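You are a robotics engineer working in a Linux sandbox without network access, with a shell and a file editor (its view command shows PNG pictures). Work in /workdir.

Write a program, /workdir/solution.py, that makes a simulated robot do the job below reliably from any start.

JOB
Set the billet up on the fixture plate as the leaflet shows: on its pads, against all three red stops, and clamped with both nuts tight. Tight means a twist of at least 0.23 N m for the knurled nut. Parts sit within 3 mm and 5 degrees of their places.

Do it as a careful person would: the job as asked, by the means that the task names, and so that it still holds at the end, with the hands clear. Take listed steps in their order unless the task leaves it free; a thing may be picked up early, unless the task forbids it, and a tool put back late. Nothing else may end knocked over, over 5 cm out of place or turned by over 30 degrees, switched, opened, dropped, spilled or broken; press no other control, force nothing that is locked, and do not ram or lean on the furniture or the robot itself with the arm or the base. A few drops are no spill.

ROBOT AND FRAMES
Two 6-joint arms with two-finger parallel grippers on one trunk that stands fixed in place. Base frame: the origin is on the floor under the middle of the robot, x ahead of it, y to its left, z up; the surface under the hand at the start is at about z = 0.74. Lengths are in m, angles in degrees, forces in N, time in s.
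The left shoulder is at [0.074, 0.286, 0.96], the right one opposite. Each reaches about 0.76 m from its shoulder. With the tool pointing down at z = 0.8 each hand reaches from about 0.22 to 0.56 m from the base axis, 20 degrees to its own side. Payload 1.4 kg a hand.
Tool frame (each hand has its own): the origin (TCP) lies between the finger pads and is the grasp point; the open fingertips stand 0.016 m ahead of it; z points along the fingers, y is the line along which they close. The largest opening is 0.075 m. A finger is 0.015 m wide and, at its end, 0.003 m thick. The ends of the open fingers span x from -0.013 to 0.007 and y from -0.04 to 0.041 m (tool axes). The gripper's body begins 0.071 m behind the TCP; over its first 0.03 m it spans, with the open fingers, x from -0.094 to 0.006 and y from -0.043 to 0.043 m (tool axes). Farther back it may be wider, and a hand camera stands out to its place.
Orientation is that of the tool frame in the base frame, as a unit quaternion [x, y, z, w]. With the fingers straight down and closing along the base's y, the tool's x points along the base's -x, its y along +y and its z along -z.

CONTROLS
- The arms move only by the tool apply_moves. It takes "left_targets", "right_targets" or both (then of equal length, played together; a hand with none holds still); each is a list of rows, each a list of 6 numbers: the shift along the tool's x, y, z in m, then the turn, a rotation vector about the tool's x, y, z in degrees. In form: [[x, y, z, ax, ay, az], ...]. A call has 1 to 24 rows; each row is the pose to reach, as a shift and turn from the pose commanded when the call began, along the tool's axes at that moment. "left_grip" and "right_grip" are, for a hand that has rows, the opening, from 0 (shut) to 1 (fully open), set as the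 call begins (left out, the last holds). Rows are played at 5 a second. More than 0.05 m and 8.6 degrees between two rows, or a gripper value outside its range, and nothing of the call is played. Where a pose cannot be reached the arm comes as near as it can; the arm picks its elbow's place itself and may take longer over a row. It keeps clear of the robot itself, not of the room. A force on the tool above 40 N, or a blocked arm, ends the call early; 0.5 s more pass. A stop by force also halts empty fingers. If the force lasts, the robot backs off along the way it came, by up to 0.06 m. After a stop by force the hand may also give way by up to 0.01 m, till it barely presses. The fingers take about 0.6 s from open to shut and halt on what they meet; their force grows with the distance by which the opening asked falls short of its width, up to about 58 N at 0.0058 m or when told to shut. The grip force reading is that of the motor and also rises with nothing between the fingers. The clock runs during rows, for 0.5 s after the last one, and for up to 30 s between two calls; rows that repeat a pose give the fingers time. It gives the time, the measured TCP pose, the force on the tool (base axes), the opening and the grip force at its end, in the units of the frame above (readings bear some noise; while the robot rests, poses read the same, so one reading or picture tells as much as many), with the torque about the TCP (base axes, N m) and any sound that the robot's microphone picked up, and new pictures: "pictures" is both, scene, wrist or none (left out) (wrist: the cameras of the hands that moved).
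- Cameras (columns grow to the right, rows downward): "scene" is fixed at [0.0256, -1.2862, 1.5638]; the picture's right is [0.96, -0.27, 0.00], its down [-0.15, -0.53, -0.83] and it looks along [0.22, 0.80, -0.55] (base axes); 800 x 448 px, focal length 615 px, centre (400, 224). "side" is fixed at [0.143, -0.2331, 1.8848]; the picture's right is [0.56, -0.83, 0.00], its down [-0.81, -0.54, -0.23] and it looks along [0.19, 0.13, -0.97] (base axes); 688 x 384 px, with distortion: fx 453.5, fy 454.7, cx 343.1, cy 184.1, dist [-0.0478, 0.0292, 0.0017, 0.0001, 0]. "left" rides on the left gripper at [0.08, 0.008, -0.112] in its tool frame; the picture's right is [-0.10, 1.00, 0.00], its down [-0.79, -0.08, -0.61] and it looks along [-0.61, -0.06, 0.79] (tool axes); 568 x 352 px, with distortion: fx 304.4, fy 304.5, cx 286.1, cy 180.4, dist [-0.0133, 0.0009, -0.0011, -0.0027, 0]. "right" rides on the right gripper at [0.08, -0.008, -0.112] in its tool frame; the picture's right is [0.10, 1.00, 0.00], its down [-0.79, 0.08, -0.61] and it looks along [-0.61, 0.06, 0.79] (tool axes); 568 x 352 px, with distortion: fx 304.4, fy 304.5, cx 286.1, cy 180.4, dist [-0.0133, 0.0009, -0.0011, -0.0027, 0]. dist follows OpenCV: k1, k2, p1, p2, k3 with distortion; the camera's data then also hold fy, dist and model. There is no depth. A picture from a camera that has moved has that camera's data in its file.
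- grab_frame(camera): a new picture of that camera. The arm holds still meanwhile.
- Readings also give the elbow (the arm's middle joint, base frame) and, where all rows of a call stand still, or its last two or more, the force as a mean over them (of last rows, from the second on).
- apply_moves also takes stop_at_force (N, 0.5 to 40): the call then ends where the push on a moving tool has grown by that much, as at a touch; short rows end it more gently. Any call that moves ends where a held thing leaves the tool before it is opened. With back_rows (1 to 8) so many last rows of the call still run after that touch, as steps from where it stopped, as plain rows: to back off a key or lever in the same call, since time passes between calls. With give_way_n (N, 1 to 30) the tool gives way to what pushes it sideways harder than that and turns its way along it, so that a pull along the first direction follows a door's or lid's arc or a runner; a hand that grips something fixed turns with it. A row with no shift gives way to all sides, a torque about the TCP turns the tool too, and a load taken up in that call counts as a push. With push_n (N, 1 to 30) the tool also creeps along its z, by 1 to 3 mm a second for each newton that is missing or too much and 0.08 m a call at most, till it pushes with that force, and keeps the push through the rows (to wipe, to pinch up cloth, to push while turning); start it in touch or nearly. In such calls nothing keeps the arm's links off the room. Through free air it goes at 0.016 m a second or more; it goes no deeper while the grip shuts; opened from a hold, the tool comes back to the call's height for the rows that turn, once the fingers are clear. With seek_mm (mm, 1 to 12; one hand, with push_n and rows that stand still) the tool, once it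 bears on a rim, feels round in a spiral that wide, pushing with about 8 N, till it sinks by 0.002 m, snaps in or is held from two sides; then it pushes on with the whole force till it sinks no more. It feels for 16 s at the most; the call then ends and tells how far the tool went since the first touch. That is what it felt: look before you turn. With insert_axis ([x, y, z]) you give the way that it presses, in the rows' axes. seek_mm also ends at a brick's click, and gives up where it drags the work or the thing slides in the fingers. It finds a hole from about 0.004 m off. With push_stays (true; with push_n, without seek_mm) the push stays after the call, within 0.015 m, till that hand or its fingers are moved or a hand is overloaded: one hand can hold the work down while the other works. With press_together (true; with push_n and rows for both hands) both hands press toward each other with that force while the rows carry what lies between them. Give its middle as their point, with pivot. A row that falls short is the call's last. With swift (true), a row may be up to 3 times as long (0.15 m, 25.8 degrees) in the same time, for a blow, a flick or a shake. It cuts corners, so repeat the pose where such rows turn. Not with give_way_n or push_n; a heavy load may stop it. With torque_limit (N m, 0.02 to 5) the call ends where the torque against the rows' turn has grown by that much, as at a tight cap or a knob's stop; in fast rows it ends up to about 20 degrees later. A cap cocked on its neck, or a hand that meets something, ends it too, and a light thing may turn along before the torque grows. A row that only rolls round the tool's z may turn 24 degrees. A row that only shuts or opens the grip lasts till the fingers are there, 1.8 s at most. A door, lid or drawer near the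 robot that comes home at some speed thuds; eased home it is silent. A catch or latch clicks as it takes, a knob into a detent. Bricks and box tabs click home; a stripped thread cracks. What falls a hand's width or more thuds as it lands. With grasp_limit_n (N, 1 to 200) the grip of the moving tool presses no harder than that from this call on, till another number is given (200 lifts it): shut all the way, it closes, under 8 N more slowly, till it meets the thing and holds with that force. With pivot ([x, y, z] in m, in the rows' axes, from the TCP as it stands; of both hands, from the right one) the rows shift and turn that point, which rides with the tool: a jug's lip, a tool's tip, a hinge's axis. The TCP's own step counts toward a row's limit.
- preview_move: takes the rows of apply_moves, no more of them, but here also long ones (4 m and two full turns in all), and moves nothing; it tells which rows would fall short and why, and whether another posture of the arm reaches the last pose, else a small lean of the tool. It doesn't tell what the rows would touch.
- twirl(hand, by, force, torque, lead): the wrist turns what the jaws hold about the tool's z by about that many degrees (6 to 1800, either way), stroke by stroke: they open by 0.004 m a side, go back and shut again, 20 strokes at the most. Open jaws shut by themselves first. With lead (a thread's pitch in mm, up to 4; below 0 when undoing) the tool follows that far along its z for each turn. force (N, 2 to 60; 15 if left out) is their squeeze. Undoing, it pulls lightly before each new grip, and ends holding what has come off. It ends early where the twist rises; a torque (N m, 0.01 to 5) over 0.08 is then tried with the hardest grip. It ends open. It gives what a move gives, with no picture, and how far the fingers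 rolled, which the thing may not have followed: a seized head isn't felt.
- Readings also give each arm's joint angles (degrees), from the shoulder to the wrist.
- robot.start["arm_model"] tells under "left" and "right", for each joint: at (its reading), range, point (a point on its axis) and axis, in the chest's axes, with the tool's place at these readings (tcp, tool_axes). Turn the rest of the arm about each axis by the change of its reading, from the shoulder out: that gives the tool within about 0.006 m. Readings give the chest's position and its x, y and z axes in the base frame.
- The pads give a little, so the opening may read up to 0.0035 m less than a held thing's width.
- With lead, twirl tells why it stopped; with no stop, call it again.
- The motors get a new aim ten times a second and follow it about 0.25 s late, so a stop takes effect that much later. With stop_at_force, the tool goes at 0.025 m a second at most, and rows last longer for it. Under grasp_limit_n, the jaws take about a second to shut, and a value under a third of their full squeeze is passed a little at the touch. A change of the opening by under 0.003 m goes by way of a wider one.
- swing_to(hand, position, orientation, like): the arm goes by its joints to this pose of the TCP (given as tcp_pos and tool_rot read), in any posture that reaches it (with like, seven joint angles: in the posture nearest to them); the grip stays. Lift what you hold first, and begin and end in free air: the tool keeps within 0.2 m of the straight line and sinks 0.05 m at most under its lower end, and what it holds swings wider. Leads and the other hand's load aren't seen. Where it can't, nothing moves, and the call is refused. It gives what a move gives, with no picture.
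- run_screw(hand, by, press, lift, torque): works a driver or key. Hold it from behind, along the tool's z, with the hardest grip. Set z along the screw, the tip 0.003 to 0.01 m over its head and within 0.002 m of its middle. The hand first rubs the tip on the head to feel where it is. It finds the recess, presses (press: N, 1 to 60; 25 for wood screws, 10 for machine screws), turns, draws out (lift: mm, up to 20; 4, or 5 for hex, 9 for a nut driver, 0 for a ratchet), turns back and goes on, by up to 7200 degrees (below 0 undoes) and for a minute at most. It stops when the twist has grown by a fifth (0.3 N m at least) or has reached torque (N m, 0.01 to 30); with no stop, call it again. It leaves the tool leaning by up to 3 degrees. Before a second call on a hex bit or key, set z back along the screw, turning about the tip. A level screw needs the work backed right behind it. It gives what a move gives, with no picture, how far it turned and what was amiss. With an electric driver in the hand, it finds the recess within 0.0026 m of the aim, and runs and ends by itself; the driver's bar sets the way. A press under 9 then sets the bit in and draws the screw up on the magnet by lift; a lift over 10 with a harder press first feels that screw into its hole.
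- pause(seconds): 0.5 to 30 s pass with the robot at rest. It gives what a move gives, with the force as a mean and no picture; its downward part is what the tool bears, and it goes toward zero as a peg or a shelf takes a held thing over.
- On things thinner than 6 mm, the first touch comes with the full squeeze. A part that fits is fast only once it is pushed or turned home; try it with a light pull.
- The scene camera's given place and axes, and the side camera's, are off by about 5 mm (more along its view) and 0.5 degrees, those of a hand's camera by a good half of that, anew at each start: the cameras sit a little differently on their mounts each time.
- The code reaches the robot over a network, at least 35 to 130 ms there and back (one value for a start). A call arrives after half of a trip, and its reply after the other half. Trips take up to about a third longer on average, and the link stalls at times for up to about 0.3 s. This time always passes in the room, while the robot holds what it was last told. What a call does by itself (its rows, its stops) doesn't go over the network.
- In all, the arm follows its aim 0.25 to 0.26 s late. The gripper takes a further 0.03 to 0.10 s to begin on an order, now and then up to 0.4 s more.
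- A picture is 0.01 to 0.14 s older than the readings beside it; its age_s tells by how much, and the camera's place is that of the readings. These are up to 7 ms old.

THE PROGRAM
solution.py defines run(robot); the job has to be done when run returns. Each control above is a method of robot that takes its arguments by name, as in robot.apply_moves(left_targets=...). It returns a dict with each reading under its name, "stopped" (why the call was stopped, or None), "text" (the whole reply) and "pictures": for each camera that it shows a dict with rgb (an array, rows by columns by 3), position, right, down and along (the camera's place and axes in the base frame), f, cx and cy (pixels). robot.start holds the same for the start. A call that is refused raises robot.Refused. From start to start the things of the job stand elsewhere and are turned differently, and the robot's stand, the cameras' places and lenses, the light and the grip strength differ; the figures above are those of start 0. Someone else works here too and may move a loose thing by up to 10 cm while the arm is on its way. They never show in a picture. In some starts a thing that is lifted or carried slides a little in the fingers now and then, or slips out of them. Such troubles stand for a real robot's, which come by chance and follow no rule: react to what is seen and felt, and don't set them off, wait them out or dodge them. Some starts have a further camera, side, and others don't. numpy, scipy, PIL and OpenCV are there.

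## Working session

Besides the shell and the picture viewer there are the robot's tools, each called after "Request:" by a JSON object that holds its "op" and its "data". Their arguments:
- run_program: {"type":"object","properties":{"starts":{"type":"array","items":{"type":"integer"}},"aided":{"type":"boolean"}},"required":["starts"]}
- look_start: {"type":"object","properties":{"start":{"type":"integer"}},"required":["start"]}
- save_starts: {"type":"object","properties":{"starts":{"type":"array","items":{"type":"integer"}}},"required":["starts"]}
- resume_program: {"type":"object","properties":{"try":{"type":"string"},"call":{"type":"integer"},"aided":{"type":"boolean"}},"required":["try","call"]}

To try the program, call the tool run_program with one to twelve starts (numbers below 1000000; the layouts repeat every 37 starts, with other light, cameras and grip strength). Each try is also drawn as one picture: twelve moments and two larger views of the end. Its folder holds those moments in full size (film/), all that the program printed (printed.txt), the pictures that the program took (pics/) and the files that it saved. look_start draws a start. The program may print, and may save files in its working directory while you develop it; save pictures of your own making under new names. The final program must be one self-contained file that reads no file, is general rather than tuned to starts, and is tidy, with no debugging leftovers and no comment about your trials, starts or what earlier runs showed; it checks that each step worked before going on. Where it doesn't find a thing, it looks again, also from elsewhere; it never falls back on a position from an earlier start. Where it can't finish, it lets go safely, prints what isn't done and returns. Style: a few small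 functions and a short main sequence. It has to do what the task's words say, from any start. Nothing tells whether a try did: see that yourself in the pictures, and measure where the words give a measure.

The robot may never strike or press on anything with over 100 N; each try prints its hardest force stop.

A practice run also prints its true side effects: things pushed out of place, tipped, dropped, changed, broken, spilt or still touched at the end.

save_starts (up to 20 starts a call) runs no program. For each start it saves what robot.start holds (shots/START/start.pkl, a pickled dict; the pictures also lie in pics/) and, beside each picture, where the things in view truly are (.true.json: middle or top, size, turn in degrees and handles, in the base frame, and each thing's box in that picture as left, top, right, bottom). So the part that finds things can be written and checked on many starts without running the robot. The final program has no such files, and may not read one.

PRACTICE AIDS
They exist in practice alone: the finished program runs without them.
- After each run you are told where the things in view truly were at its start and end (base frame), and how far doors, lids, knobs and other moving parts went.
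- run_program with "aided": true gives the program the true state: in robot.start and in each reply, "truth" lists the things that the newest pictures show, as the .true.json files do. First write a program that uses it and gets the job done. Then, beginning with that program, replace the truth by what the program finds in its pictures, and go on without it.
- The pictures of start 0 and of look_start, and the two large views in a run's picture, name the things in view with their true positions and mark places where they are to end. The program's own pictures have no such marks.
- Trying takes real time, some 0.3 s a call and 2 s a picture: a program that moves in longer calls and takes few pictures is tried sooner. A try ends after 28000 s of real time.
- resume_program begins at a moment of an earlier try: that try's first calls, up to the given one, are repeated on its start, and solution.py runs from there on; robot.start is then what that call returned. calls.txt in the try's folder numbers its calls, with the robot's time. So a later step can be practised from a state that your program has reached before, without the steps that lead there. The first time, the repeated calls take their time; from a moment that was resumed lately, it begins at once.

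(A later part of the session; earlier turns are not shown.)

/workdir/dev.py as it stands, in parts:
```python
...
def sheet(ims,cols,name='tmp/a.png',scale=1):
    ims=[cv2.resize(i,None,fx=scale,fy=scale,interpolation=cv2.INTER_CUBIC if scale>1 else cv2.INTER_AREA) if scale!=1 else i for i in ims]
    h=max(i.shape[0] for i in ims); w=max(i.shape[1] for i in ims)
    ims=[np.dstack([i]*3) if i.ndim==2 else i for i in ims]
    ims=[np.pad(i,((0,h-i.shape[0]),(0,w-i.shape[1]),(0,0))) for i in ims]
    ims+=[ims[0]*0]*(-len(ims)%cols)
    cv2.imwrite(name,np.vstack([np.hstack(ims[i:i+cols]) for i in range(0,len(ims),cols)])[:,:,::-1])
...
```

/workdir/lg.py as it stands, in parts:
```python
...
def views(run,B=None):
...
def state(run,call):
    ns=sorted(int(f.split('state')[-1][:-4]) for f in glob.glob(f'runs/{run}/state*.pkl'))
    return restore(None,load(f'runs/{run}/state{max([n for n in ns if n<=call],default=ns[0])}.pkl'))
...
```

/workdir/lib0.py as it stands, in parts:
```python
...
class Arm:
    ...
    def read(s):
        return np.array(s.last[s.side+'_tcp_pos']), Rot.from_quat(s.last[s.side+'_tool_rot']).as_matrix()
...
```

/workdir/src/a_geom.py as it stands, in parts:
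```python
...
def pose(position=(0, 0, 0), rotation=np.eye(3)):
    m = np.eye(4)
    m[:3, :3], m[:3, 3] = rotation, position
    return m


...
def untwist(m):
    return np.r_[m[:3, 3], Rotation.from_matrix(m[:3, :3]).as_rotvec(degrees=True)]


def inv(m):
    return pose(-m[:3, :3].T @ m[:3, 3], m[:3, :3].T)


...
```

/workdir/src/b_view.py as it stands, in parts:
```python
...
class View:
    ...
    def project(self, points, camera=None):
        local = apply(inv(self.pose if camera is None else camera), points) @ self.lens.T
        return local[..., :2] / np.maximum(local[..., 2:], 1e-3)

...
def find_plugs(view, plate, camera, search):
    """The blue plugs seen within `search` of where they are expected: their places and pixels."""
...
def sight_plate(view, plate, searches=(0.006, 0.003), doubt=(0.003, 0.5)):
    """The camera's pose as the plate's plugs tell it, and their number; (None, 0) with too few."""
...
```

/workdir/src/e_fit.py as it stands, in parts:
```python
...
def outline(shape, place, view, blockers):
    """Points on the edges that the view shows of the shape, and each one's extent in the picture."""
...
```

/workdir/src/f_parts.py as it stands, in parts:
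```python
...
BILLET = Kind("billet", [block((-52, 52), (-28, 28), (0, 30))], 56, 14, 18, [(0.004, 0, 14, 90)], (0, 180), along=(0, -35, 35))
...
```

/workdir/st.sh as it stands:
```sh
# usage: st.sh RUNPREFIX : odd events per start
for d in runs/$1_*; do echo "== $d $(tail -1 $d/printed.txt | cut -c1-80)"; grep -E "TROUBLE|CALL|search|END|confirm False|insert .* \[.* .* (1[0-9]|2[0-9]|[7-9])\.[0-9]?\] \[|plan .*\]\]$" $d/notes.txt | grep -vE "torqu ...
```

```bash
cd /workdir; bash st.sh 032 170 40; grep -h "plan strap\|drag" runs/032_start6/notes.txt runs/032_start43/notes.txt | cut -c1-220
```

```text
== runs/032_start23 944 1564 159
148 insert 0 0 [-0.3 -0.3] [ 0.4 -0.9 10.4] [-2.  1.  4.]
152 insert 0 0 [-0.1 -0.2] [ 0.7 -0.9 10.1] [0. 0. 6.]
160 insert 1 0 [ 1.  -0.2] [ 7.7 -6.4 12.2] [ 1. -0.  2.]
163 insert -1 0 [-0.   0.7] [ 0.5 -1.  10.1] [-1.  1.  3.]
170 insert 0 0 [-0.1  0.4] [ 1.2 -0.5 10.1] [-1.  3.  4.]
306 plan billet left (45, 0, -35) 16.2 27.8 [[0.39, 0.08, 0.74], [0.0, 0.0, 1.0]]
445 insert 0 0 [-0.4  0. ] [ 4.6 -3.5  9.9] [-4.  1.  4.]
== runs/032_start34 875 1461 149
243 insert 0 0 [ 1.5 -0.1] [ 1.6 -0.4 10.6] [0. 1. 5.]
== runs/032_start36 901 1494 142
179 insert 0 0 [-0.2 -0.3] [-1.3 -0.4 11.2] [-2. -0. 10.]
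409 insert 0 0 [-0.4  0.4] [ 2.3  3.2 11.1] [4. 3. 4.]
594 CALL stopped in row 6 (right hand): the held thing left the tool; the commanded pose is now the measured one
596 TROUBLE the nut slipped out of the fingers
608 search 3 [(1.45, array([ 0.419, -0.179,  0.839]), 1.0), (1.3, array([ 0.628, -0.146,  0.75 ]), 1.0)]
== runs/032_start39 958 1560 140
246 insert 0 0 [1.1 1.6] [ 1.9  1.8 11.7] [3. 2. 5.]
292 insert 0 0 [1.7 0.9] [ 9.8 -6.1 13.2] [ 2. -2.  1.]
301 insert 0 0 [ 0.1 -1.3] [ 0.5 -1.6 11.4] [-3.  2.  8.]
307 insert 1 0 [-0.6 -0.4] [ 7.4 -7.3 12.3] [-2.  2.  3.]
569 insert 0 0 [-1.2 -0.9] [-1.  -0.9 12.5] [2. 1. 8.]
== runs/032_start43 1197 1826 363
159 TROUBLE the pad is no longer where it was
169 search 3 [(1.27, array([0.184, 0.112, 0.754]), 1.0), (1.05, array([ 0.285, -0.021,  0.773]), 0.0)]
169 plan pad right (-85, 0, 0) 0.5 15.3 [[0.44, -0.25, 0.75], [-1.0, 0.0, 0.0]]
192 plan pad right (-45, 0, 0) 3.6 10.9 [[0.36, -0.09, 0.75], [0.0, 0.0, 1.0]]
198 plan pad right (-50, 0, 0) 3.0 11.1 [[0.32, -0.17, 0.75], [0.0, 0.0, 1.0]]
261 TROUBLE the pad is no longer where it was
272 search 3 [(0.75, array([ 0.313, -0.068,  0.778]), 1.0)]
287 search 7 [(0.75, array([ 0.313, -0.068,  0.778]), 1.0)]
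349 search all [(0.75, array([ 0.313, -0.068,  0.778]), 1.0)]
355 TROUBLE the pad is no longer where it was
365 search 3 [(0.68, array([0.183, 0.112, 0.754]), 1.0)]
381 search 7 [(0.7, array([0.183, 0.112, 0.754]), 1.0)]
443 search all [(0.7, array([0.183, 0.112, 0.754]), 1.0)]
501 insert 0 0 [-0.   1.1] [1.3 0.2 8.4] [ 0. -1.  6.]
710 insert 0 0 [ 0.3 -0.2] [ 1.4 -1.4 11.2] [ 1. -2.  4.]
752 insert 0 0 [0.7 0.5] [ 5.6 10.2 20.8] [-2. -7. 15.]
758 insert 0 0 [-0.4  0.2] [-1.2  2.3  9.8] [-1. -6.  9.]
765 TROUBLE the strap is no longer where it was
775 search 3 [(1.39, array([ 0.265, -0.295,  0.746]), 1.0)]
788 search 7 [(1.25, array([ 0.265, -0.295,  0.746]), 1.0)]
850 search all [(1.24, array([ 0.265, -0.295,  0.746]), 1.0), (0.46, array([0.792, 0.529, 0.746]), 1.0)]
871 insert 0 0 [-0.6 -0.2] [-0.  -2.7 18.9] [-2. -2. 13.]
878 TROUBLE the strap is no longer where it was
888 search 3 [(0.46, array([0.792, 0.529, 0.746]), 1.0)]
901 search 7 [(0.46, array([0.792, 0.529, 0.746]), 1.0)]
963 search all [(0.46, array([0.79 , 0.53 , 0.746]), 1.0)]
967 TROUBLE no way was found to carry the strap
974 search 3 [(0.45, array([0.791, 0.53 , 0.746]), 1.0)]
983 search 7 [(0.45, array([0.791, 0.53 , 0.746]), 1.0)]
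1045 search all [(0.45, array([0.791, 0.53 , 0.746]), 1.0), (0.27, array([ 0.325, -0.131,  0.816]), 1.0)]
1076 TROUBLE the strap is no longer where it was
1086 search 3 [(1.27, array([ 0.369, -0.27 ,  0.746]), 1.0), (0.45, array([0.791, 0.53 , 0.746]), 1.0)]
1099 search 7 [(1.45, array([ 0.37 , -0.27 ,  0.746]), 1.0), (0.45, array([0.791, 0.53 , 0.746]), 1.0)]
1161 search all [(1.61, array([ 0.37 , -0.27 ,  0.746]), 1.0), (0.45, array([0.791, 0.53 , 0.746]), 1.0)]
1197 TROUBLE no way was found to carry the strap
1197 END Traceback (most recent call last):
== runs/032_start6 875 1386 262
429 insert 0 0 [-0.1  1.7] [ 0.7  0.1 11.4] [ 2. -4.  4.]
459 CALL stopped in row 6 (right hand): the force on the tool passed its limit at 49 N (the readings are from after the stop); the commanded pose is now the measured one
461 CALL stopped in row 8 (right hand): the force on the tool passed its limit at 48 N (the readings are from after the stop); the commanded pose is now the measured one
462 CALL stopped in row 10 (right hand): the force on the tool passed its limit at 48 N (the readings are from after the stop); the commanded pose is now the measured one
463 CALL right hand out of reach, approached as far as the arm can: row 11 (row 11: the arm would meet the robot's body; short by 0.004 m and 0.0 degrees)
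464 CALL right hand out of reach, approached as far as the arm can: row 2 (row 2: the arm would meet the robot's body; short by 0.004 m and 1.0 degrees)
465 CALL right hand out of reach, approached as far as the arm can: row 2 (row 2: the arm would meet the robot's body; short by 0.005 m and 1.0 degrees)
467 CALL stopped in row 1 (right hand): the force on the tool passed its limit at 55 N (the readings are from after the stop); the commanded pose is now the measured one
468 TROUBLE the strap was not picked up
480 search 3 [(1.14, array([ 0.263, -0.295,  0.746]), 1.0), (0.3, array([ 0.223, -0.176,  0.746]), 1.0)]
495 search 7 [(1.14, array([ 0.263, -0.295,  0.746]), 1.0), (0.45, array([ 0.223, -0.176,  0.746]), 1.0)]
557 search all [(1.14, array([ 0.263, -0.295,  0.746]), 1.0), (0.46, array([ 0.223, -0.176,  0.746]), 1.0)]
582 insert 0 0 [-0.4  0.6] [ 4.6  9.3 19.9] [-2. -7. 13.]
589 TROUBLE the strap is no longer where it was
599 search 3 [(1.31, array([ 0.264, -0.295,  0.746]), 1.0)]
611 search 7 [(1.31, array([ 0.264, -0.295,  0.746]), 1.0)]
673 search all [(1.18, array([ 0.264, -0.295,  0.746]), 1.0), (0.47, array([0.791, 0.531, 0.746]), 1.0)]
709 TROUBLE no way was found to carry the strap
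716 search 3 [(0.44, array([0.793, 0.53 , 0.746]), 1.0)]
725 search 7 [(0.46, array([0.792, 0.531, 0.746]), 1.0)]
787 search all [(0.46, array([0.792, 0.531, 0.746]), 1.0)]
792 TROUBLE no way was found to carry the strap
799 search 3 [(0.44, array([0.793, 0.53 , 0.746]), 1.0)]
808 search 7 [(0.44, array([0.793, 0.53 , 0.746]), 1.0)]
870 search all [(0.44, array([0.793, 0.53 , 0.746]), 1.0)]
875 TROUBLE no way was found to carry the strap
875 END Traceback (most recent call last):
== runs/032_start64 907 1527 149
246 insert 0 0 [0.6 0.4] [ 7.6 -4.3 12.4] [ 2. -3.  6.]
253 insert 0 0 [0.2 0.6] [0.4 0.2 9.7] [-3.  2.  2.]
287 insert 0 0 [0.4 0.6] [-0.5 -1.3  9.4] [-6.  0.  8.]
293 insert 0 0 [-0.   0.5] [ 0.3 -0.6 10.8] [-3.  2.  9.]
301 insert 1 0 [ 0.1 -0.7] [11.5  1.5 11.9] [1. 2. 5.]
== runs/032_start65 974 1624 154
189 TROUBLE the pad is not seen in its place
201 search 3 [(1.39, array([ 0.544, -0.005,  0.765]), 1.0)]
266 insert 0 0 [-1.3 -1.2] [ 7.1 -6.6 13.1] [ 4. -3.  5.]
310 plan billet right (40, 0, -35) 21.3 32.5 [[0.4, -0.22, 0.74], [0.0, 0.0, 1.0]]
794 insert 0 0 [-1.   0.5] [0.1 3.8 8.8] [4. 2. 4.]
445 plan strap right (35, 0, -28) 27.2 31.4 direct
557 plan strap right (35, 0, -28) 28.1 32.2 direct
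673 plan strap right (-10, 0, -3) 0.9 1.6 direct
726 plan strap right (35, 0, -28) 27.2 31.4 direct
850 plan strap right (0, 0, -3) 1.5 2.1 direct
1045 plan strap right (-5, 0, -3) 4.8 5.4 direct
1161 plan strap right (15, 0, -3) 1.9 3.0 direct
```

```bash
cd /workdir && for s in 34 36 23 6; do echo == $s; grep -E "plan billet|EXP|LEAN" runs/032_start$s/notes.txt | cut -d' ' -f3- | cut -c1-110; done
```

```text
== 34
000 [(148.0, 0, 0.755)]
billet left (15, 0, 0) 0.5 2.1 direct
0 20.0 -2 [3.76 3.1  1.09] -0.7 [-4. -3. -1.] 255 [(89.0, 4, 0.796)]
0 20.0 -8 [3.84 3.03 0.66] -0.7 [-5. -2. -1.] 255 [(89.0, 4, 0.796)]
0 5.0 -8 [ 3.19  1.55 -1.01] -0.4 [-1.  0. -2.] 344 [(89.0, 1, 0.794)]
0 2.0 -8 [ 2.2   0.17 -1.58] -0.4 [ 0. -0. -0.] 444 [(90.0, 0, 0.793)]
0 0.5 -8 [ 1.71 -0.43 -1.57] -0.2 [ 1.  1. -0.] 433 [(90.0, 0, 0.793)]
0 -1.0 -8 [ 1.49 -0.72 -1.33] -0.0 [0. 1. 0.] 423 [(90.0, 0, 0.793)]
0 -2.5 -8 [ 1.2  -0.74 -1.52] 0.2 [-0.  2.  1.] 313 [(90.0, 0, 0.793)]
0 -4.0 -8 [ 0.44 -2.24 -1.22] 0.3 [ 2. -0. -3.] 303 [(90.0, 1, 0.793)]
0 -5.5 -8 [-1.18 -5.68 -1.41] 0.0 [ 2. -1. -0.] 303 [(90.0, 1, 0.793)]
0 -7.0 -8 [-1.35 -6.21 -1.11] 0.2 [-1.  3. -2.] 303 [(90.0, 1, 0.793)]
0 -8.5 -8 [-1.51 -6.46 -0.94] 0.4 [ 1.  1. -0.] 303 [(91.0, 1, 0.793)]
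0 -10.0 -8 [-2.85 -8.39 -1.29] 0.4 [ 2. -0. -2.] 303 [(91.0, 1, 0.793)]
0 -11.5 -8 [-3.47 -9.46 -1.44] 0.4 [ 0.  3. -0.] 303 [(91.0, 1, 0.793)]
2 12.0 -2 [1.96 2.12 0.16] 1.8 [-3. -2. -3.] 405 [(92.0, 2, 0.795)]
2 12.0 -8 [ 2.01  2.18 -0.28] 1.8 [-3. -0.  0.] 405 [(92.0, 2, 0.795)]
2 5.0 -8 [ 2.44  2.26 -0.72] 1.8 [-3.  2. -0.] 404 [(92.0, 1, 0.794)]
2 2.0 -8 [ 1.49  1.13 -0.9 ] 1.8 [-1. -0. -1.] 404 [(92.0, 1, 0.793)]
2 0.5 -8 [ 0.77  0.27 -1.35] 1.7 [ 2. -3. -1.] 404 [(92.0, 0, 0.793)]
2 -1.0 -8 [ 0.78  0.21 -1.53] 1.9 [ 1.  1. -0.] 404 [(92.0, 0, 0.793)]
2 -2.5 -8 [ 0.   -0.26 -1.68] 2.2 [ 2.  0. -1.] 403 [(92.0, 0, 0.793)]
2 -4.0 -8 [-0.36 -0.7  -1.61] 2.5 [2. 2. 0.] 401 [(93.0, 0, 0.793)]
2 -5.5 -8 [-1.25 -2.83 -1.58] 2.5 [-1.  2. -0.] 100 [(93.0, 0, 0.793)]
2 -7.0 -8 [-1.36 -3.12 -1.61] 2.6 [0. 2. 0.] 100 [(93.0, 0, 0.793)]
2 -8.5 -8 [-2.43 -6.91 -1.04] 2.5 [ 4. -2. -0.] 000 [(93.0, 1, 0.793)]
2 -10.0 -8 [-2.48 -6.98 -1.26] 2.5 [2. 2. 0.] 000 [(93.0, 1, 0.793)]
2 -11.5 -8 [-3.83 -8.65 -1.2 ] 2.5 [ 2.  0. -2.] 000 [(93.0, 1, 0.793)]
2 20.0 -2 [3.39 3.27 1.3 ] 1.4 [-5. -2. -2.] 525 [(91.0, 4, 0.796)]
2 20.0 -16 [3.49 3.25 0.79] 1.3 [-4. -2.  3.] 525 [(91.0, 4, 0.796)]
2 5.0 -16 [ 2.95  1.97 -1.18] 1.4 [-3.  2.  1.] 504 [(91.0, 1, 0.794)]
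2 2.0 -16 [ 2.68  1.47 -1.96] 1.4 [-1. -1.  3.] 503 [(91.0, 0, 0.793)]
2 0.5 -16 [ 2.27  1.08 -1.92] 1.4 [-0. -0.  4.] 503 [(91.0, 0, 0.793)]
2 -1.0 -16 [ 1.57  0.12 -2.17] 1.3 [0. 0. 4.] 503 [(91.0, 0, 0.793)]
2 -2.5 -16 [ 0.77 -0.27 -1.98] 1.3 [ 0. -0.  3.] 503 [(91.0, 0, 0.793)]
2 -4.0 -16 [ 0.43 -0.56 -1.86] 1.6 [0. 1. 4.] 503 [(92.0, 0, 0.793)]
2 -5.5 -16 [ 0.3  -0.86 -1.82] 1.8 [-0.  1.  2.] 402 [(92.0, 0, 0.793)]
2 -7.0 -16 [-0.67 -1.73 -2.07] 2.3 [-1.  3.  1.] 400 [(93.0, 0, 0.793)]
2 -8.5 -16 [-0.94 -1.98 -2.  ] 2.4 [-0.  2.  3.] 400 [(93.0, 1, 0.793)]
2 -10.0 -16 [-1.44 -3.91 -1.89] 2.5 [-1.  3.  2.] 200 [(93.0, 1, 0.793)]
2 -11.5 -16 [-2.06 -6.02 -1.72] 2.5 [-1.  2.  3.] 200 [(93.0, 1, 0.793)]
244 [(89.0, 0, 0.793)]
144 [(89.0, 0, 0.793)]
034 [(89.0, 0, 0.793)]
== 36
000 [(13.0, 0, 0.755)]
001 [(13.0, 0, 0.755)]
000 [(13.0, 0, 0.755)]
billet left (25, 0, 0) 1.3 3.4 direct
0 20.0 -2 [3.11 3.59 2.5 ] -1.1 [-2. -2. -3.] 145 [(89.0, 4, 0.796)]
0 20.0 -8 [3.28 3.34 2.11] -1.1 [-1. -2.  0.] 145 [(89.0, 4, 0.796)]
0 5.0 -8 [3.49 2.45 0.7 ] -0.6 [ 1. -1. -2.] 144 [(89.0, 1, 0.794)]
0 2.0 -8 [2.03 0.74 0.21] -0.5 [-0.  0. -1.] 343 [(89.0, 1, 0.794)]
0 0.5 -8 [ 1.98  0.6  -0.14] -0.4 [-0. -1. -0.] 442 [(90.0, 0, 0.793)]
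0 -1.0 -8 [1.63 0.19 0.11] -0.4 [ 2. -1.  0.] 442 [(90.0, 0, 0.793)]
0 -2.5 -8 [ 1.08 -0.14 -0.01] -0.2 [ 2. -2.  0.] 442 [(90.0, 0, 0.793)]
0 -4.0 -8 [ 0.88 -0.43  0.2 ] -0.2 [-0.  1. -1.] 442 [(90.0, 0, 0.793)]
0 -5.5 -8 [ 0.71 -1.03  0.42] 0.0 [ 1. -0.  0.] 431 [(90.0, 1, 0.793)]
0 -7.0 -8 [-0.06 -1.51 -0.02] 0.1 [ 1.  1. -1.] 201 [(90.0, 1, 0.793)]
0 -8.5 -8 [-2.33 -3.68  0.32] 0.0 [-0.  1. -3.] 001 [(90.0, 1, 0.793)]
0 -10.0 -8 [-4.87 -7.05  0.35] -0.1 [ 0. -0. -4.] 001 [(90.0, 1, 0.793)]
0 -11.5 -8 [-5.15 -7.32 -0.27] 0.1 [-0.  1.  0.] 001 [(90.0, 1, 0.793)]
2 12.0 -2 [2.16 2.58 1.72] 1.8 [-5.  1. -3.] 404 [(92.0, 2, 0.795)]
2 12.0 -8 [1.84 2.57 1.34] 1.8 [-2. -2. -0.] 404 [(92.0, 2, 0.795)]
2 5.0 -8 [2.88 3.02 0.67] 1.9 [ 1. -1. -0.] 404 [(92.0, 1, 0.794)]
2 2.0 -8 [2.08 2.18 0.44] 1.9 [-0. -2.  1.] 403 [(92.0, 1, 0.794)]
2 0.5 -8 [1.8  1.8  0.06] 1.9 [ 1. -1. -0.] 403 [(92.0, 0, 0.793)]
2 -1.0 -8 [ 1.05  1.2  -0.25] 1.9 [ 2. -2.  0.] 402 [(92.0, 0, 0.793)]
2 -2.5 -8 [ 0.03  0.09 -0.08] 1.8 [ 0. -0. -1.] 402 [(92.0, 0, 0.793)]
2 -4.0 -8 [-0.27 -0.1   0.08] 2.1 [ 1. -0. -2.] 402 [(92.0, 0, 0.793)]
2 -5.5 -8 [-1.93 -2.58  0.24] 2.4 [ 5. -3. -0.] 002 [(92.0, 0, 0.793)]
2 -7.0 -8 [-1.79 -2.64  0.01] 2.6 [ 2. -1.  0.] 002 [(93.0, 0, 0.793)]
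2 -8.5 -8 [-2.16 -3.21  0.03] 2.7 [ 2. -0. -2.] 002 [(93.0, 0, 0.793)]
2 -10.0 -8 [-2.61 -4.3  -0.31] 2.8 [-3.  5. -1.] 002 [(93.0, 1, 0.793)]
2 -11.5 -8 [-3.46 -6.15  0.27] 2.9 [-3.  4. -1.] 002 [(93.0, 1, 0.793)]
2 20.0 -2 [3.67 3.57 2.54] 0.5 [-4.  0. -4.] 445 [(90.0, 3, 0.796)]
2 20.0 -16 [3.8  3.46 1.61] 0.5 [-1. -2.  2.] 544 [(90.0, 3, 0.796)]
2 5.0 -16 [3.43 2.5  0.29] 0.8 [-1. -0. -1.] 533 [(91.0, 1, 0.794)]
2 2.0 -16 [ 2.65  1.66 -0.17] 1.0 [-1. -1.  1.] 522 [(91.0, 1, 0.794)]
2 0.5 -16 [1.93 0.63 0.05] 1.0 [1. 0. 2.] 521 [(91.0, 1, 0.793)]
2 -1.0 -16 [ 1.46 -0.35  0.04] 1.3 [ 2. -1.  2.] 510 [(91.0, 0, 0.793)]
2 -2.5 -16 [ 0.78 -0.81 -0.61] 1.5 [1. 0. 2.] 500 [(91.0, 0, 0.793)]
2 -4.0 -16 [ 0.37 -1.39 -0.14] 1.6 [ 2. -1.  2.] 500 [(92.0, 0, 0.793)]
2 -5.5 -16 [ 0.08 -1.56 -0.35] 1.7 [1. 1. 2.] 500 [(92.0, 0, 0.793)]
2 -7.0 -16 [-0.38 -2.19 -0.17] 2.0 [1. 1. 3.] 500 [(92.0, 0, 0.793)]
2 -8.5 -16 [-1.06 -3.71  0.12] 2.3 [ 4. -3.  3.] 300 [(92.0, 1, 0.793)]
2 -10.0 -16 [-1.18 -3.87 -0.05] 2.4 [2. 1. 2.] 300 [(93.0, 1, 0.793)]
2 -11.5 -16 [-1.97 -6.06  0.45] 2.4 [ 5. -4.  2.] 000 [(93.0, 1, 0.793)]
243 [(89.0, 0, 0.793)]
143 [(89.0, 0, 0.793)]
033 [(89.0, 0, 0.793)]
143 [(89.0, 0, 0.793)]
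042 [(89.0, 0, 0.793)]
142 [(89.0, 0, 0.793)]
== 23
000 [(127.0, 0, 0.755)]
001 [(127.0, 0, 0.755)]
000 [(127.0, 0, 0.755)]
billet left (45, 0, -35) 16.2 27.8 [[0.39, 0.08, 0.74], [0.0, 0.0, 1.0]]
billet right (10, 0, 0) 0.5 3.4 direct
0 20.0 -2 [3.32 3.12 2.4 ] -1.1 [-10.  -6.  -2.] 255 [(89.0, 4, 0.796)]
0 20.0 -8 [3.19 2.57 1.75] -1.2 [-10.  -6.   0.] 255 [(89.0, 3, 0.795)]
0 5.0 -8 [2.53 2.02 0.94] -0.7 [3. 0. 0.] 344 [(90.0, 1, 0.794)]
0 2.0 -8 [2.43 1.5  0.28] -0.7 [3. 1. 0.] 344 [(90.0, 0, 0.793)]
0 0.5 -8 [2.53 1.28 0.16] -0.7 [ 3.  2. -0.] 344 [(90.0, 0, 0.793)]
0 -1.0 -8 [2.16 1.14 0.25] -0.6 [-3. -1.  0.] 234 [(90.0, 1, 0.793)]
0 -2.5 -8 [2.17 0.77 0.83] -0.4 [4. 3. 0.] 234 [(90.0, 1, 0.793)]
0 -4.0 -8 [1.86 0.35 1.22] -0.3 [6. 4. 0.] 134 [(90.0, 2, 0.794)]
0 -5.5 -8 [ 1.15 -0.18  0.92] -0.1 [ 5.  3. -1.] 134 [(90.0, 2, 0.794)]
0 -7.0 -8 [ 0.96 -0.74  1.12] 0.1 [ 7.  5. -1.] 134 [(90.0, 2, 0.794)]
0 -8.5 -8 [-0.93 -1.87  0.84] 0.1 [ 2.  2. -1.] 134 [(90.0, 2, 0.794)]
0 -10.0 -8 [-1.94 -3.39  0.56] 0.2 [ 3.  2. -1.] 134 [(91.0, 2, 0.794)]
0 -11.5 -8 [-3.   -4.43  0.76] 0.2 [ 4.  3. -1.] 134 [(91.0, 2, 0.794)]
2 12.0 -2 [2.59 1.64 1.43] 0.8 [-8. -4. -3.] 434 [(91.0, 2, 0.795)]
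2 12.0 -8 [2.9  1.94 1.13] 0.8 [-4. -3.  1.] 534 [(91.0, 3, 0.794)]
2 5.0 -8 [2.2  1.62 0.49] 0.8 [2. 1. 0.] 433 [(91.0, 1, 0.793)]
2 2.0 -8 [2.2  1.36 0.56] 0.8 [ 7.  3. -1.] 433 [(91.0, 0, 0.793)]
2 0.5 -8 [1.79 1.18 0.46] 1.1 [4. 3. 1.] 432 [(91.0, 0, 0.793)]
2 -1.0 -8 [1.28 0.91 0.74] 1.2 [ 7.  4. -1.] 432 [(91.0, 1, 0.793)]
2 -2.5 -8 [0.87 0.7  0.75] 1.4 [ 3.  1. -1.] 331 [(92.0, 1, 0.793)]
2 -4.0 -8 [0.76 0.58 0.72] 1.5 [ 2.  2. -0.] 331 [(92.0, 1, 0.793)]
2 -5.5 -8 [ 0.46 -0.39  0.73] 1.8 [ 3.  2. -0.] 331 [(92.0, 2, 0.794)]
2 -7.0 -8 [ 0.32 -0.74  0.92] 1.8 [ 3.  2. -0.] 331 [(92.0, 2, 0.794)]
2 -8.5 -8 [-0.36 -1.34  0.93] 2.1 [ 4.  3. -0.] 331 [(92.0, 2, 0.794)]
2 -10.0 -8 [-1.45 -2.78  1.36] 2.4 [ 8.  4. -1.] 331 [(93.0, 2, 0.794)]
2 -11.5 -8 [-2.23 -3.14  0.66] 2.4 [3. 2. 0.] 331 [(93.0, 3, 0.794)]
2 20.0 -2 [3.85 2.89 2.6 ] 0.5 [-10.  -5.  -1.] 535 [(91.0, 4, 0.796)]
2 20.0 -16 [3.23 2.94 1.23] 0.4 [-6. -4.  2.] 545 [(90.0, 3, 0.795)]
2 5.0 -16 [2.15 2.42 0.01] 0.5 [2. 0. 2.] 524 [(91.0, 1, 0.794)]
2 2.0 -16 [ 2.    1.97 -0.42] 0.6 [2. 0. 2.] 524 [(91.0, 0, 0.793)]
2 0.5 -16 [ 1.83  1.55 -0.33] 0.7 [2. 2. 2.] 524 [(91.0, 1, 0.793)]
2 -1.0 -16 [ 1.82  1.33 -0.14] 0.8 [1. 2. 3.] 424 [(91.0, 1, 0.793)]
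2 -2.5 -16 [ 1.41  1.   -0.06] 1.0 [3. 2. 3.] 424 [(91.0, 1, 0.793)]
2 -4.0 -16 [1.   0.67 0.02] 1.4 [2. 2. 3.] 424 [(92.0, 2, 0.794)]
2 -5.5 -16 [0.92 0.49 0.31] 1.6 [4. 3. 2.] 424 [(92.0, 2, 0.794)]
2 -7.0 -16 [0.69 0.01 0.72] 1.9 [4. 4. 1.] 324 [(92.0, 2, 0.794)]
2 -8.5 -16 [ 0.5  -0.18  0.31] 2.0 [2. 2. 1.] 324 [(92.0, 2, 0.794)]
2 -10.0 -16 [-0.11 -0.69  0.72] 2.1 [3. 2. 2.] 224 [(93.0, 3, 0.794)]
2 -11.5 -16 [-0.39 -1.06  0.72] 2.4 [1. 3. 3.] 124 [(93.0, 3, 0.794)]
144 [(89.0, 0, 0.793)]
134 [(89.0, 0, 0.793)]
144 [(89.0, 0, 0.793)]
143 [(89.0, 0, 0.793)]
== 6
000 [(167.0, 0, 0.755)]
billet left (10, 0, 0) 0.3 1.6 direct
0 20.0 -2 [ 2.89  3.51 -0.17] -0.3 [-2. -5. -2.] 455 [(90.0, 3, 0.795)]
0 20.0 -8 [ 2.8   3.41 -0.44] -0.3 [-2. -5.  1.] 455 [(90.0, 3, 0.795)]
0 5.0 -8 [ 2.63  2.14 -1.25] -0.2 [-1.  0. -4.] 444 [(90.0, 1, 0.794)]
0 2.0 -8 [ 1.52  1.13 -1.69] -0.2 [-1.  1. -2.] 444 [(90.0, 1, 0.793)]
0 0.5 -8 [ 0.9   0.68 -1.96] -0.2 [-1.  2. -2.] 433 [(90.0, 0, 0.793)]
0 -1.0 -8 [-0.12 -0.1  -2.01] -0.1 [-0.  1. -4.] 212 [(90.0, 0, 0.793)]
0 -2.5 -8 [-0.8  -0.81 -1.9 ] 0.0 [-0.  1. -3.] 000 [(90.0, 0, 0.793)]
0 -4.0 -8 [-1.87 -1.87 -2.32] 0.2 [-1.  1. -2.] 000 [(90.0, 0, 0.793)]
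0 -5.5 -8 [-3.3  -2.98 -2.07] 0.2 [ 2. -1. -2.] 000 [(90.0, 1, 0.793)]
0 -7.0 -8 [-5.26 -4.63 -2.07] 0.2 [-1.  1. -4.] 000 [(90.0, 1, 0.793)]
0 -8.5 -8 [-6.61 -6.01 -2.26] 0.2 [-1.  2. -2.] 000 [(90.0, 1, 0.793)]
0 -10.0 -8 [-8.21 -8.4  -2.14] 0.2 [-2.  2. -3.] 000 [(90.0, 0, 0.793)]
0 -11.5 -8 [-9.06 -9.29 -2.37] 0.2 [-0.  2. -3.] 000 [(90.0, 1, 0.793)]
2 12.0 -2 [1.36 2.42 0.62] 1.7 [ 2. -5. -3.] 404 [(92.0, 3, 0.796)]
2 12.0 -8 [ 1.32  2.51 -0.49] 1.7 [-1. -3.  1.] 404 [(92.0, 3, 0.795)]
2 5.0 -8 [ 1.83  2.69 -1.27] 1.8 [-2.  2. -3.] 404 [(92.0, 1, 0.794)]
2 2.0 -8 [ 0.41  1.36 -1.57] 2.0 [-2.  1. -3.] 403 [(92.0, 1, 0.794)]
2 0.5 -8 [ 0.87  1.59 -2.05] 2.3 [-4.  5. -2.] 402 [(92.0, 1, 0.794)]
2 -1.0 -8 [-0.1   0.72 -1.87] 2.2 [-2.  1. -3.] 402 [(92.0, 1, 0.793)]
2 -2.5 -8 [-1.4  -0.31 -1.7 ] 2.2 [-1.  1. -4.] 100 [(92.0, 0, 0.793)]
2 -4.0 -8 [-2.1  -1.25 -2.21] 2.4 [-1.  3. -2.] 000 [(93.0, 0, 0.793)]
2 -5.5 -8 [-2.54 -2.21 -2.16] 2.4 [ 1.  0. -2.] 000 [(93.0, 0, 0.793)]
2 -7.0 -8 [-4.78 -3.8  -2.  ] 2.4 [ 0.  3. -4.] 000 [(93.0, 0, 0.793)]
2 -8.5 -8 [-5.54 -5.76 -1.96] 2.5 [ 1.  0. -3.] 000 [(93.0, 0, 0.793)]
2 -10.0 -8 [-6.92 -6.68 -2.  ] 2.4 [-1.  1. -3.] 000 [(93.0, 0, 0.793)]
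2 -11.5 -8 [-9.02 -8.03 -1.99] 2.5 [-1.  1. -4.] 000 [(93.0, 0, 0.793)]
2 20.0 -2 [2.54 3.74 0.64] 1.4 [-3. -5.  0.] 525 [(91.0, 4, 0.796)]
2 20.0 -16 [ 2.61  3.68 -0.07] 1.4 [-1. -6.  4.] 525 [(91.0, 4, 0.796)]
2 5.0 -16 [ 2.21  2.6  -1.67] 1.5 [-0. -0. -0.] 504 [(91.0, 1, 0.794)]
2 2.0 -16 [ 1.82  2.07 -2.24] 1.5 [-1. -0.  1.] 504 [(91.0, 0, 0.793)]
2 0.5 -16 [ 0.09  1.2  -2.39] 1.5 [ 1. -2.  0.] 404 [(92.0, 0, 0.793)]
2 -1.0 -16 [-0.49  0.81 -2.48] 1.7 [-1.  2. -0.] 403 [(92.0, 0, 0.793)]
2 -2.5 -16 [-0.81  0.32 -2.38] 1.8 [-1.  0. -1.] 403 [(92.0, 0, 0.793)]
2 -4.0 -16 [-0.85 -0.04 -2.37] 2.0 [-0.  2. -1.] 402 [(92.0, 1, 0.793)]
2 -5.5 -16 [-1.55 -0.27 -2.6 ] 2.4 [-0.  3.  1.] 402 [(93.0, 1, 0.793)]
2 -7.0 -16 [-2.43 -1.7  -2.57] 2.5 [-1.  4. -1.] 200 [(93.0, 1, 0.793)]
2 -8.5 -16 [-2.5  -2.08 -2.45] 2.6 [-1.  3.  0.] 200 [(93.0, 1, 0.793)]
2 -10.0 -16 [-4.22 -3.7  -2.44] 2.6 [-1.  3. -1.] 000 [(93.0, 1, 0.793)]
2 -11.5 -16 [-5.54 -5.04 -2.03] 2.6 [-2.  2. -2.] 000 [(93.0, 1, 0.793)]
344 [(90.0, 0, 0.793)]
```

```bash
cd /workdir && for s in 39 65 64 43; do echo == $s; grep -E "plan billet|EXP 0|LEAN" runs/032_start$s/notes.txt | cut -d' ' -f3- | cut -c1-110 | grep -v "^00. " | grep -vE "^0 -(7|8|1[01])"; done
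```

```text
== 39
010 [(111.0, 0, 0.755)]
billet right (25, 0, 0) 5.2 7.6 direct
0 20.0 -2 [0.3  1.12 4.5 ] -1.0 [-5. -5.  1.] 055 [(87.0, 3, 0.795)]
0 20.0 -8 [0.13 1.24 4.09] -1.0 [-3. -4.  3.] 055 [(87.0, 3, 0.795)]
0 5.0 -8 [-0.75  0.77  2.61] -1.1 [3. 1. 1.] 055 [(87.0, 0, 0.793)]
0 2.0 -8 [-0.97  0.69  2.42] -1.1 [ 1. -0.  1.] 045 [(88.0, 1, 0.793)]
0 0.5 -8 [-1.18  0.56  2.35] -1.1 [1. 1. 2.] 045 [(88.0, 1, 0.793)]
0 -1.0 -8 [-1.35  0.46  2.32] -1.1 [2. 1. 4.] 045 [(88.0, 1, 0.793)]
0 -2.5 -8 [-1.37  0.41  2.93] -1.0 [5. 2. 3.] 044 [(88.0, 2, 0.794)]
0 -4.0 -8 [-1.09 -0.12  2.7 ] -0.9 [2. 1. 0.] 044 [(88.0, 2, 0.794)]
0 -5.5 -8 [-1.47 -0.48  2.93] -0.7 [-3.  0.  1.] 044 [(88.0, 2, 0.794)]
044 [(89.0, 0, 0.793)]
034 [(88.0, 0, 0.793)]
033 [(88.0, 0, 0.793)]
== 65
100 [(78.0, 0, 0.755)]
010 [(78.0, 0, 0.755)]
billet right (40, 0, -35) 21.3 32.5 [[0.4, -0.22, 0.74], [0.0, 0.0, 1.0]]
billet right (25, 0, 0) 1.3 3.7 direct
0 20.0 -2 [2.7  3.16 1.8 ] -0.9 [-9. -6. -0.] 255 [(89.0, 4, 0.795)]
0 20.0 -8 [2.11 2.59 0.87] -0.9 [-11.  -8.   1.] 255 [(89.0, 3, 0.795)]
0 5.0 -8 [0.91 2.02 0.17] -0.6 [-2. -1.  0.] 155 [(89.0, 1, 0.794)]
0 2.0 -8 [ 0.52  1.83 -0.18] -0.6 [3. 0. 1.] 145 [(89.0, 1, 0.793)]
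0 0.5 -8 [ 0.22  1.89 -0.46] -0.5 [2. 1. 0.] 145 [(89.0, 0, 0.793)]
0 -1.0 -8 [ 0.22  1.68 -0.24] -0.4 [3. 2. 1.] 144 [(89.0, 0, 0.793)]
0 -2.5 -8 [0.2  1.44 0.16] -0.5 [ 6.  1. -1.] 144 [(89.0, 1, 0.793)]
0 -4.0 -8 [ 0.46  0.57 -0.21] -0.3 [ 2.  2. -0.] 144 [(89.0, 1, 0.793)]
0 -5.5 -8 [0.36 0.23 0.38] -0.2 [ 7.  4. -2.] 043 [(90.0, 1, 0.794)]
044 [(89.0, 0, 0.793)]
014 [(89.0, 0, 0.793)]
014 [(89.0, 0, 0.793)]
== 64
100 [(121.0, 0, 0.755)]
billet right (30, 0, 0) 5.3 8.1 direct
0 20.0 -2 [ 2.15 -1.42  3.12] -1.0 [-5. -5.  2.] 355 [(89.0, 4, 0.795)]
0 20.0 -8 [ 2.44 -1.32  2.82] -1.0 [-5. -6.  4.] 356 [(89.0, 4, 0.795)]
0 5.0 -8 [ 0.88 -1.05  1.45] -1.0 [-0. -2.  2.] 255 [(89.0, 1, 0.793)]
0 2.0 -8 [ 1.06 -1.63  1.26] -1.1 [ 1. -0.  5.] 245 [(89.0, 1, 0.793)]
0 0.5 -8 [ 1.   -1.71  1.53] -0.9 [1. 0. 2.] 245 [(89.0, 1, 0.793)]
0 -1.0 -8 [ 0.84 -1.76  1.68] -0.8 [2. 0. 2.] 244 [(90.0, 1, 0.793)]
0 -2.5 -8 [ 0.82 -2.04  1.82] -0.8 [1. 1. 2.] 224 [(90.0, 1, 0.793)]
0 -4.0 -8 [ 0.78 -2.31  1.79] -0.7 [ 1. -0.  2.] 224 [(90.0, 1, 0.794)]
0 -5.5 -8 [ 0.64 -3.38  2.26] -0.6 [4. 1. 2.] 224 [(90.0, 2, 0.794)]
== 43
billet left (10, 0, 0) 0.3 1.6 direct
0 20.0 -2 [2.31 2.77 0.67] -0.2 [-2. -3. -0.] 455 [(90.0, 4, 0.796)]
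0 20.0 -8 [2.4  2.66 0.46] -0.2 [-4. -3.  1.] 455 [(90.0, 4, 0.796)]
0 5.0 -8 [ 2.28  1.9  -0.64] -0.1 [ 1. -3. -2.] 344 [(90.0, 1, 0.794)]
0 2.0 -8 [ 0.95  0.89 -1.44] -0.1 [-0.  1. -2.] 444 [(90.0, 1, 0.793)]
0 0.5 -8 [ 0.29  0.47 -1.54] -0.1 [-0.  1. -1.] 444 [(90.0, 1, 0.793)]
0 -1.0 -8 [ 0.02  0.05 -1.64] -0.1 [-1.  2. -1.] 434 [(90.0, 0, 0.793)]
0 -2.5 -8 [-1.3  -0.75 -1.66] -0.0 [-1.  1. -3.] 001 [(90.0, 1, 0.793)]
0 -4.0 -8 [-1.55 -1.08 -1.76] -0.0 [-0.  2. -1.] 001 [(90.0, 1, 0.793)]
0 -5.5 -8 [-2.75 -2.12 -1.38] 0.2 [ 0.  2. -3.] 000 [(90.0, 1, 0.793)]
344 [(90.0, 0, 0.793)]
234 [(89.0, 0, 0.793)]
035 [(89.0, 1, 0.793)]
034 [(89.0, 1, 0.793)]
025 [(89.0, 0, 0.793)]
```

```bash
cd /workdir && sed -n '/^130 /,/^262 /p;' runs/032_start43/notes.txt | cut -c1-150 | head -70; echo; sed -n '/^445 /,/^468 /p;/^557 /,/^589 /p' runs/032_start6/notes.txt | cut -c1-180
```

```text
445 plugs 36
445 plugs 18
445 refine [1.14 1.1 ] [-0.6 -0.1  0.1]
445 confirm True [-0.6 -0.1  0.1  0.   0.   0. ]
445 --- checkpoint
445 plan strap right (35, 0, -28) 27.2 31.4 direct
456 approach [(1.52, array([0.3, 0.2, 0. ]))]
456 refine [1.71 1.89 1.68] [-0.  -0.1  0.1]
459 CALL stopped in row 6 (right hand): the force on the tool passed its limit at 49 N (the readings are from after the stop); the commanded pose is now the measured one
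460 refine [1.7  1.87 1.68 1.49] [-0.4  0.  -0.2]
461 CALL stopped in row 8 (right hand): the force on the tool passed its limit at 48 N (the readings are from after the stop); the commanded pose is now the measured one
462 CALL stopped in row 10 (right hand): the force on the tool passed its limit at 48 N (the readings are from after the stop); the commanded pose is now the measured one
463 CALL right hand out of reach, approached as far as the arm can: row 11 (row 11: the arm would meet the robot's body; short by 0.004 m and 0.0 degrees)
464 CALL right hand out of reach, approached as far as the arm can: row 2 (row 2: the arm would meet the robot's body; short by 0.004 m and 1.0 degrees)
465 CALL right hand out of reach, approached as far as the arm can: row 2 (row 2: the arm would meet the robot's body; short by 0.005 m and 1.0 degrees)
466 gripped 0.0 [ 5.1 -1.5  9.4]
467 CALL stopped in row 1 (right hand): the force on the tool passed its limit at 55 N (the readings are from after the stop); the commanded pose is now the measured one
468 TROUBLE the strap was not picked up
557 search all [(1.14, array([ 0.263, -0.295,  0.746]), 1.0), (0.46, array([ 0.223, -0.176,  0.746]), 1.0)]
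557 plan strap right (35, 0, -28) 28.1 32.2 direct
566 approach [(0.75, array([0.1, 0.5, 0.6]))]
566 refine [1.71 1.87 1.67] [-0.  -0.1  0.2]
569 refine [1.72 1.84 1.65 1.55] [-0.2 -0.  -0.4]
572 gripped 0.0252 [0.3 0.8 0.8]
576 plugs 30
576 line up [ 0.1  1.1 -0.1] [1.21 1.04 0.71 0.63 0.24] [-1.3 -0.4 -0.9]
582 insert 0 0 [-0.4  0.6] [ 4.6  9.3 19.9] [-2. -7. 13.]
584 --- checkpoint
589 plugs 47
```

```bash
cd /workdir && cat > tmp/x.py <<'E'
exec(open('lg.py').read())
ims=[]
for run in ['032_start39','032_start65','032_start64','032_start43','032_start34','032_start36','032_start23','030_start12','031_start22']:
    V,N=views(run)
    ns=[n for n in N if 'line up' in n['line'] and n['kind']=='billet']
    n=ns[-1]; v=V[n['call']]; B=state(run,n['call'])
    v.arm=B.arms[v.side=='left']
    pl,px=find_plugs(v,B.plate,v.pose,.006); cam,k=sight_plate(v,B.plate)
    print(run,n['line'],len(pl),k,None if cam is None else untwist(v.pose@inv(cam))[3:], untwist(inv(n['before'])@n['place'])[3:])
    im=v.rgb.copy()
    for u,w in px: cv2.circle(im,(round(u),round(w)),2,(255,0,0),-1)
    for u,w in v.project(outline(BILLET.shape,n['place'],v,[])[0]): cv2.circle(im,(round(u),round(w)),1,(0,255,255),-1)
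    ims.append(im)
sheet(ims,3,'tmp/a.png',.9)
E
python - < tmp/x.py;  sed -n '/^1[2-5][0-9] /p' runs/032_start43/notes.txt | cut -c1-150 | head -70
```

```text
032_start39 392 line up [0. 0. 0.] [1.17 1.19 0.71 0.25 0.16] [-1.1  1.3 -0.7] 3 0 None [0.01 0.01 0.9 ]
032_start65 408 line up [0.2 1.3 0.7] [1.41 1.4  0.21 0.17 0.09] [-0.6  0.1 -0.4] 6 6 [ 0.11 -0.14 -0.  ] [-0.   -0.   -0.14]
032_start64 390 line up [0.8 0.8 1.1] [0.86 0.89 0.82 0.15 0.17] [-0.3 -2.3 -0. ] 7 7 [-0.02 -0.18 -0.01] [-0.01 -0.01 -0.56]
032_start43 647 line up [ 0.9 -0.1  0.6] [1.6  1.06 0.97 0.52 0.29] [-0.4 -0.2 -0.2] 6 7 [ 0.01 -0.4   0.04] [-0.   -0.   -0.07]
032_start34 361 line up [0. 0. 0.] [1.58 1.03 0.84 0.49 0.21] [-0.3 -0.1 -0.2] 3 0 None [0.   0.   0.01]
032_start36 372 line up [0. 0. 0.] [1.92 1.65 0.97 0.14 0.11] [-0.6  0.1 -0.4] 5 0 None [-0.  -0.  -0.1]
032_start23 404 line up [0.4 0.5 0.5] [1.34 1.22 0.93 0.78 0.23] [0.1 0.1 0. ] 9 7 [ 0.11 -0.15  0.02] [ 0.    0.   -0.22]
030_start12 312 line up [0.7 0.1 0. ] [1.31 1.06 0.35 0.36 0.24] [-1.3 -0.5 -0.7] 11 13 [-0.03  0.02 -0.19] [ 0.07 -0.04 -1.09]
031_start22 309 line up [0. 0. 0.] [1.74 1.42 0.65 0.17 0.1 ] [0.  0.1 0. ] 2 0 None [0.04 0.03 0.8 ]
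121 insert 0 0 [-0.2 -0.5] [ 1.  -1.4 -1.7] [ 2. -1.  3.]
123 --- checkpoint
128 plugs 54
128 plugs 47
128 refine [2.18 1.43] [-0.2 -0.4 -0. ]
128 confirm True [-0.2 -0.4 -0.   0.   0.   0. ]
128 --- checkpoint
128 plan pad left (-25, 0, 0) 2.0 3.8 direct
137 approach [(1.18, array([-0.2, -0.6,  0.1])), (0.56, array([-2. ,  0.3,  0.3]))]
137 refine [2.24 1.93] [0.  0.  0.1]
140 refine [2.22 1.9  1.83] [-0.3  0.4 -0.3]
143 gripped 0.0146 [-1.  -0.2 -0.3]
148 plugs 54
148 line up [ 1.1  1.4 -0.5] [1.41 1.5  1.62 1.78 1.87] [-5.  -0.7  8. ]
152 insert 0 0 [-0.1 -0.4] [ 0.2 -0.3  2.1] [-1.  2.  3.]
154 --- checkpoint
159 plugs 51
159 plugs 45
159 refine [0.32 0.  ] [-1.2  1.2 -0. ]
159 TROUBLE the pad is no longer where it was
159 --- checkpoint
```

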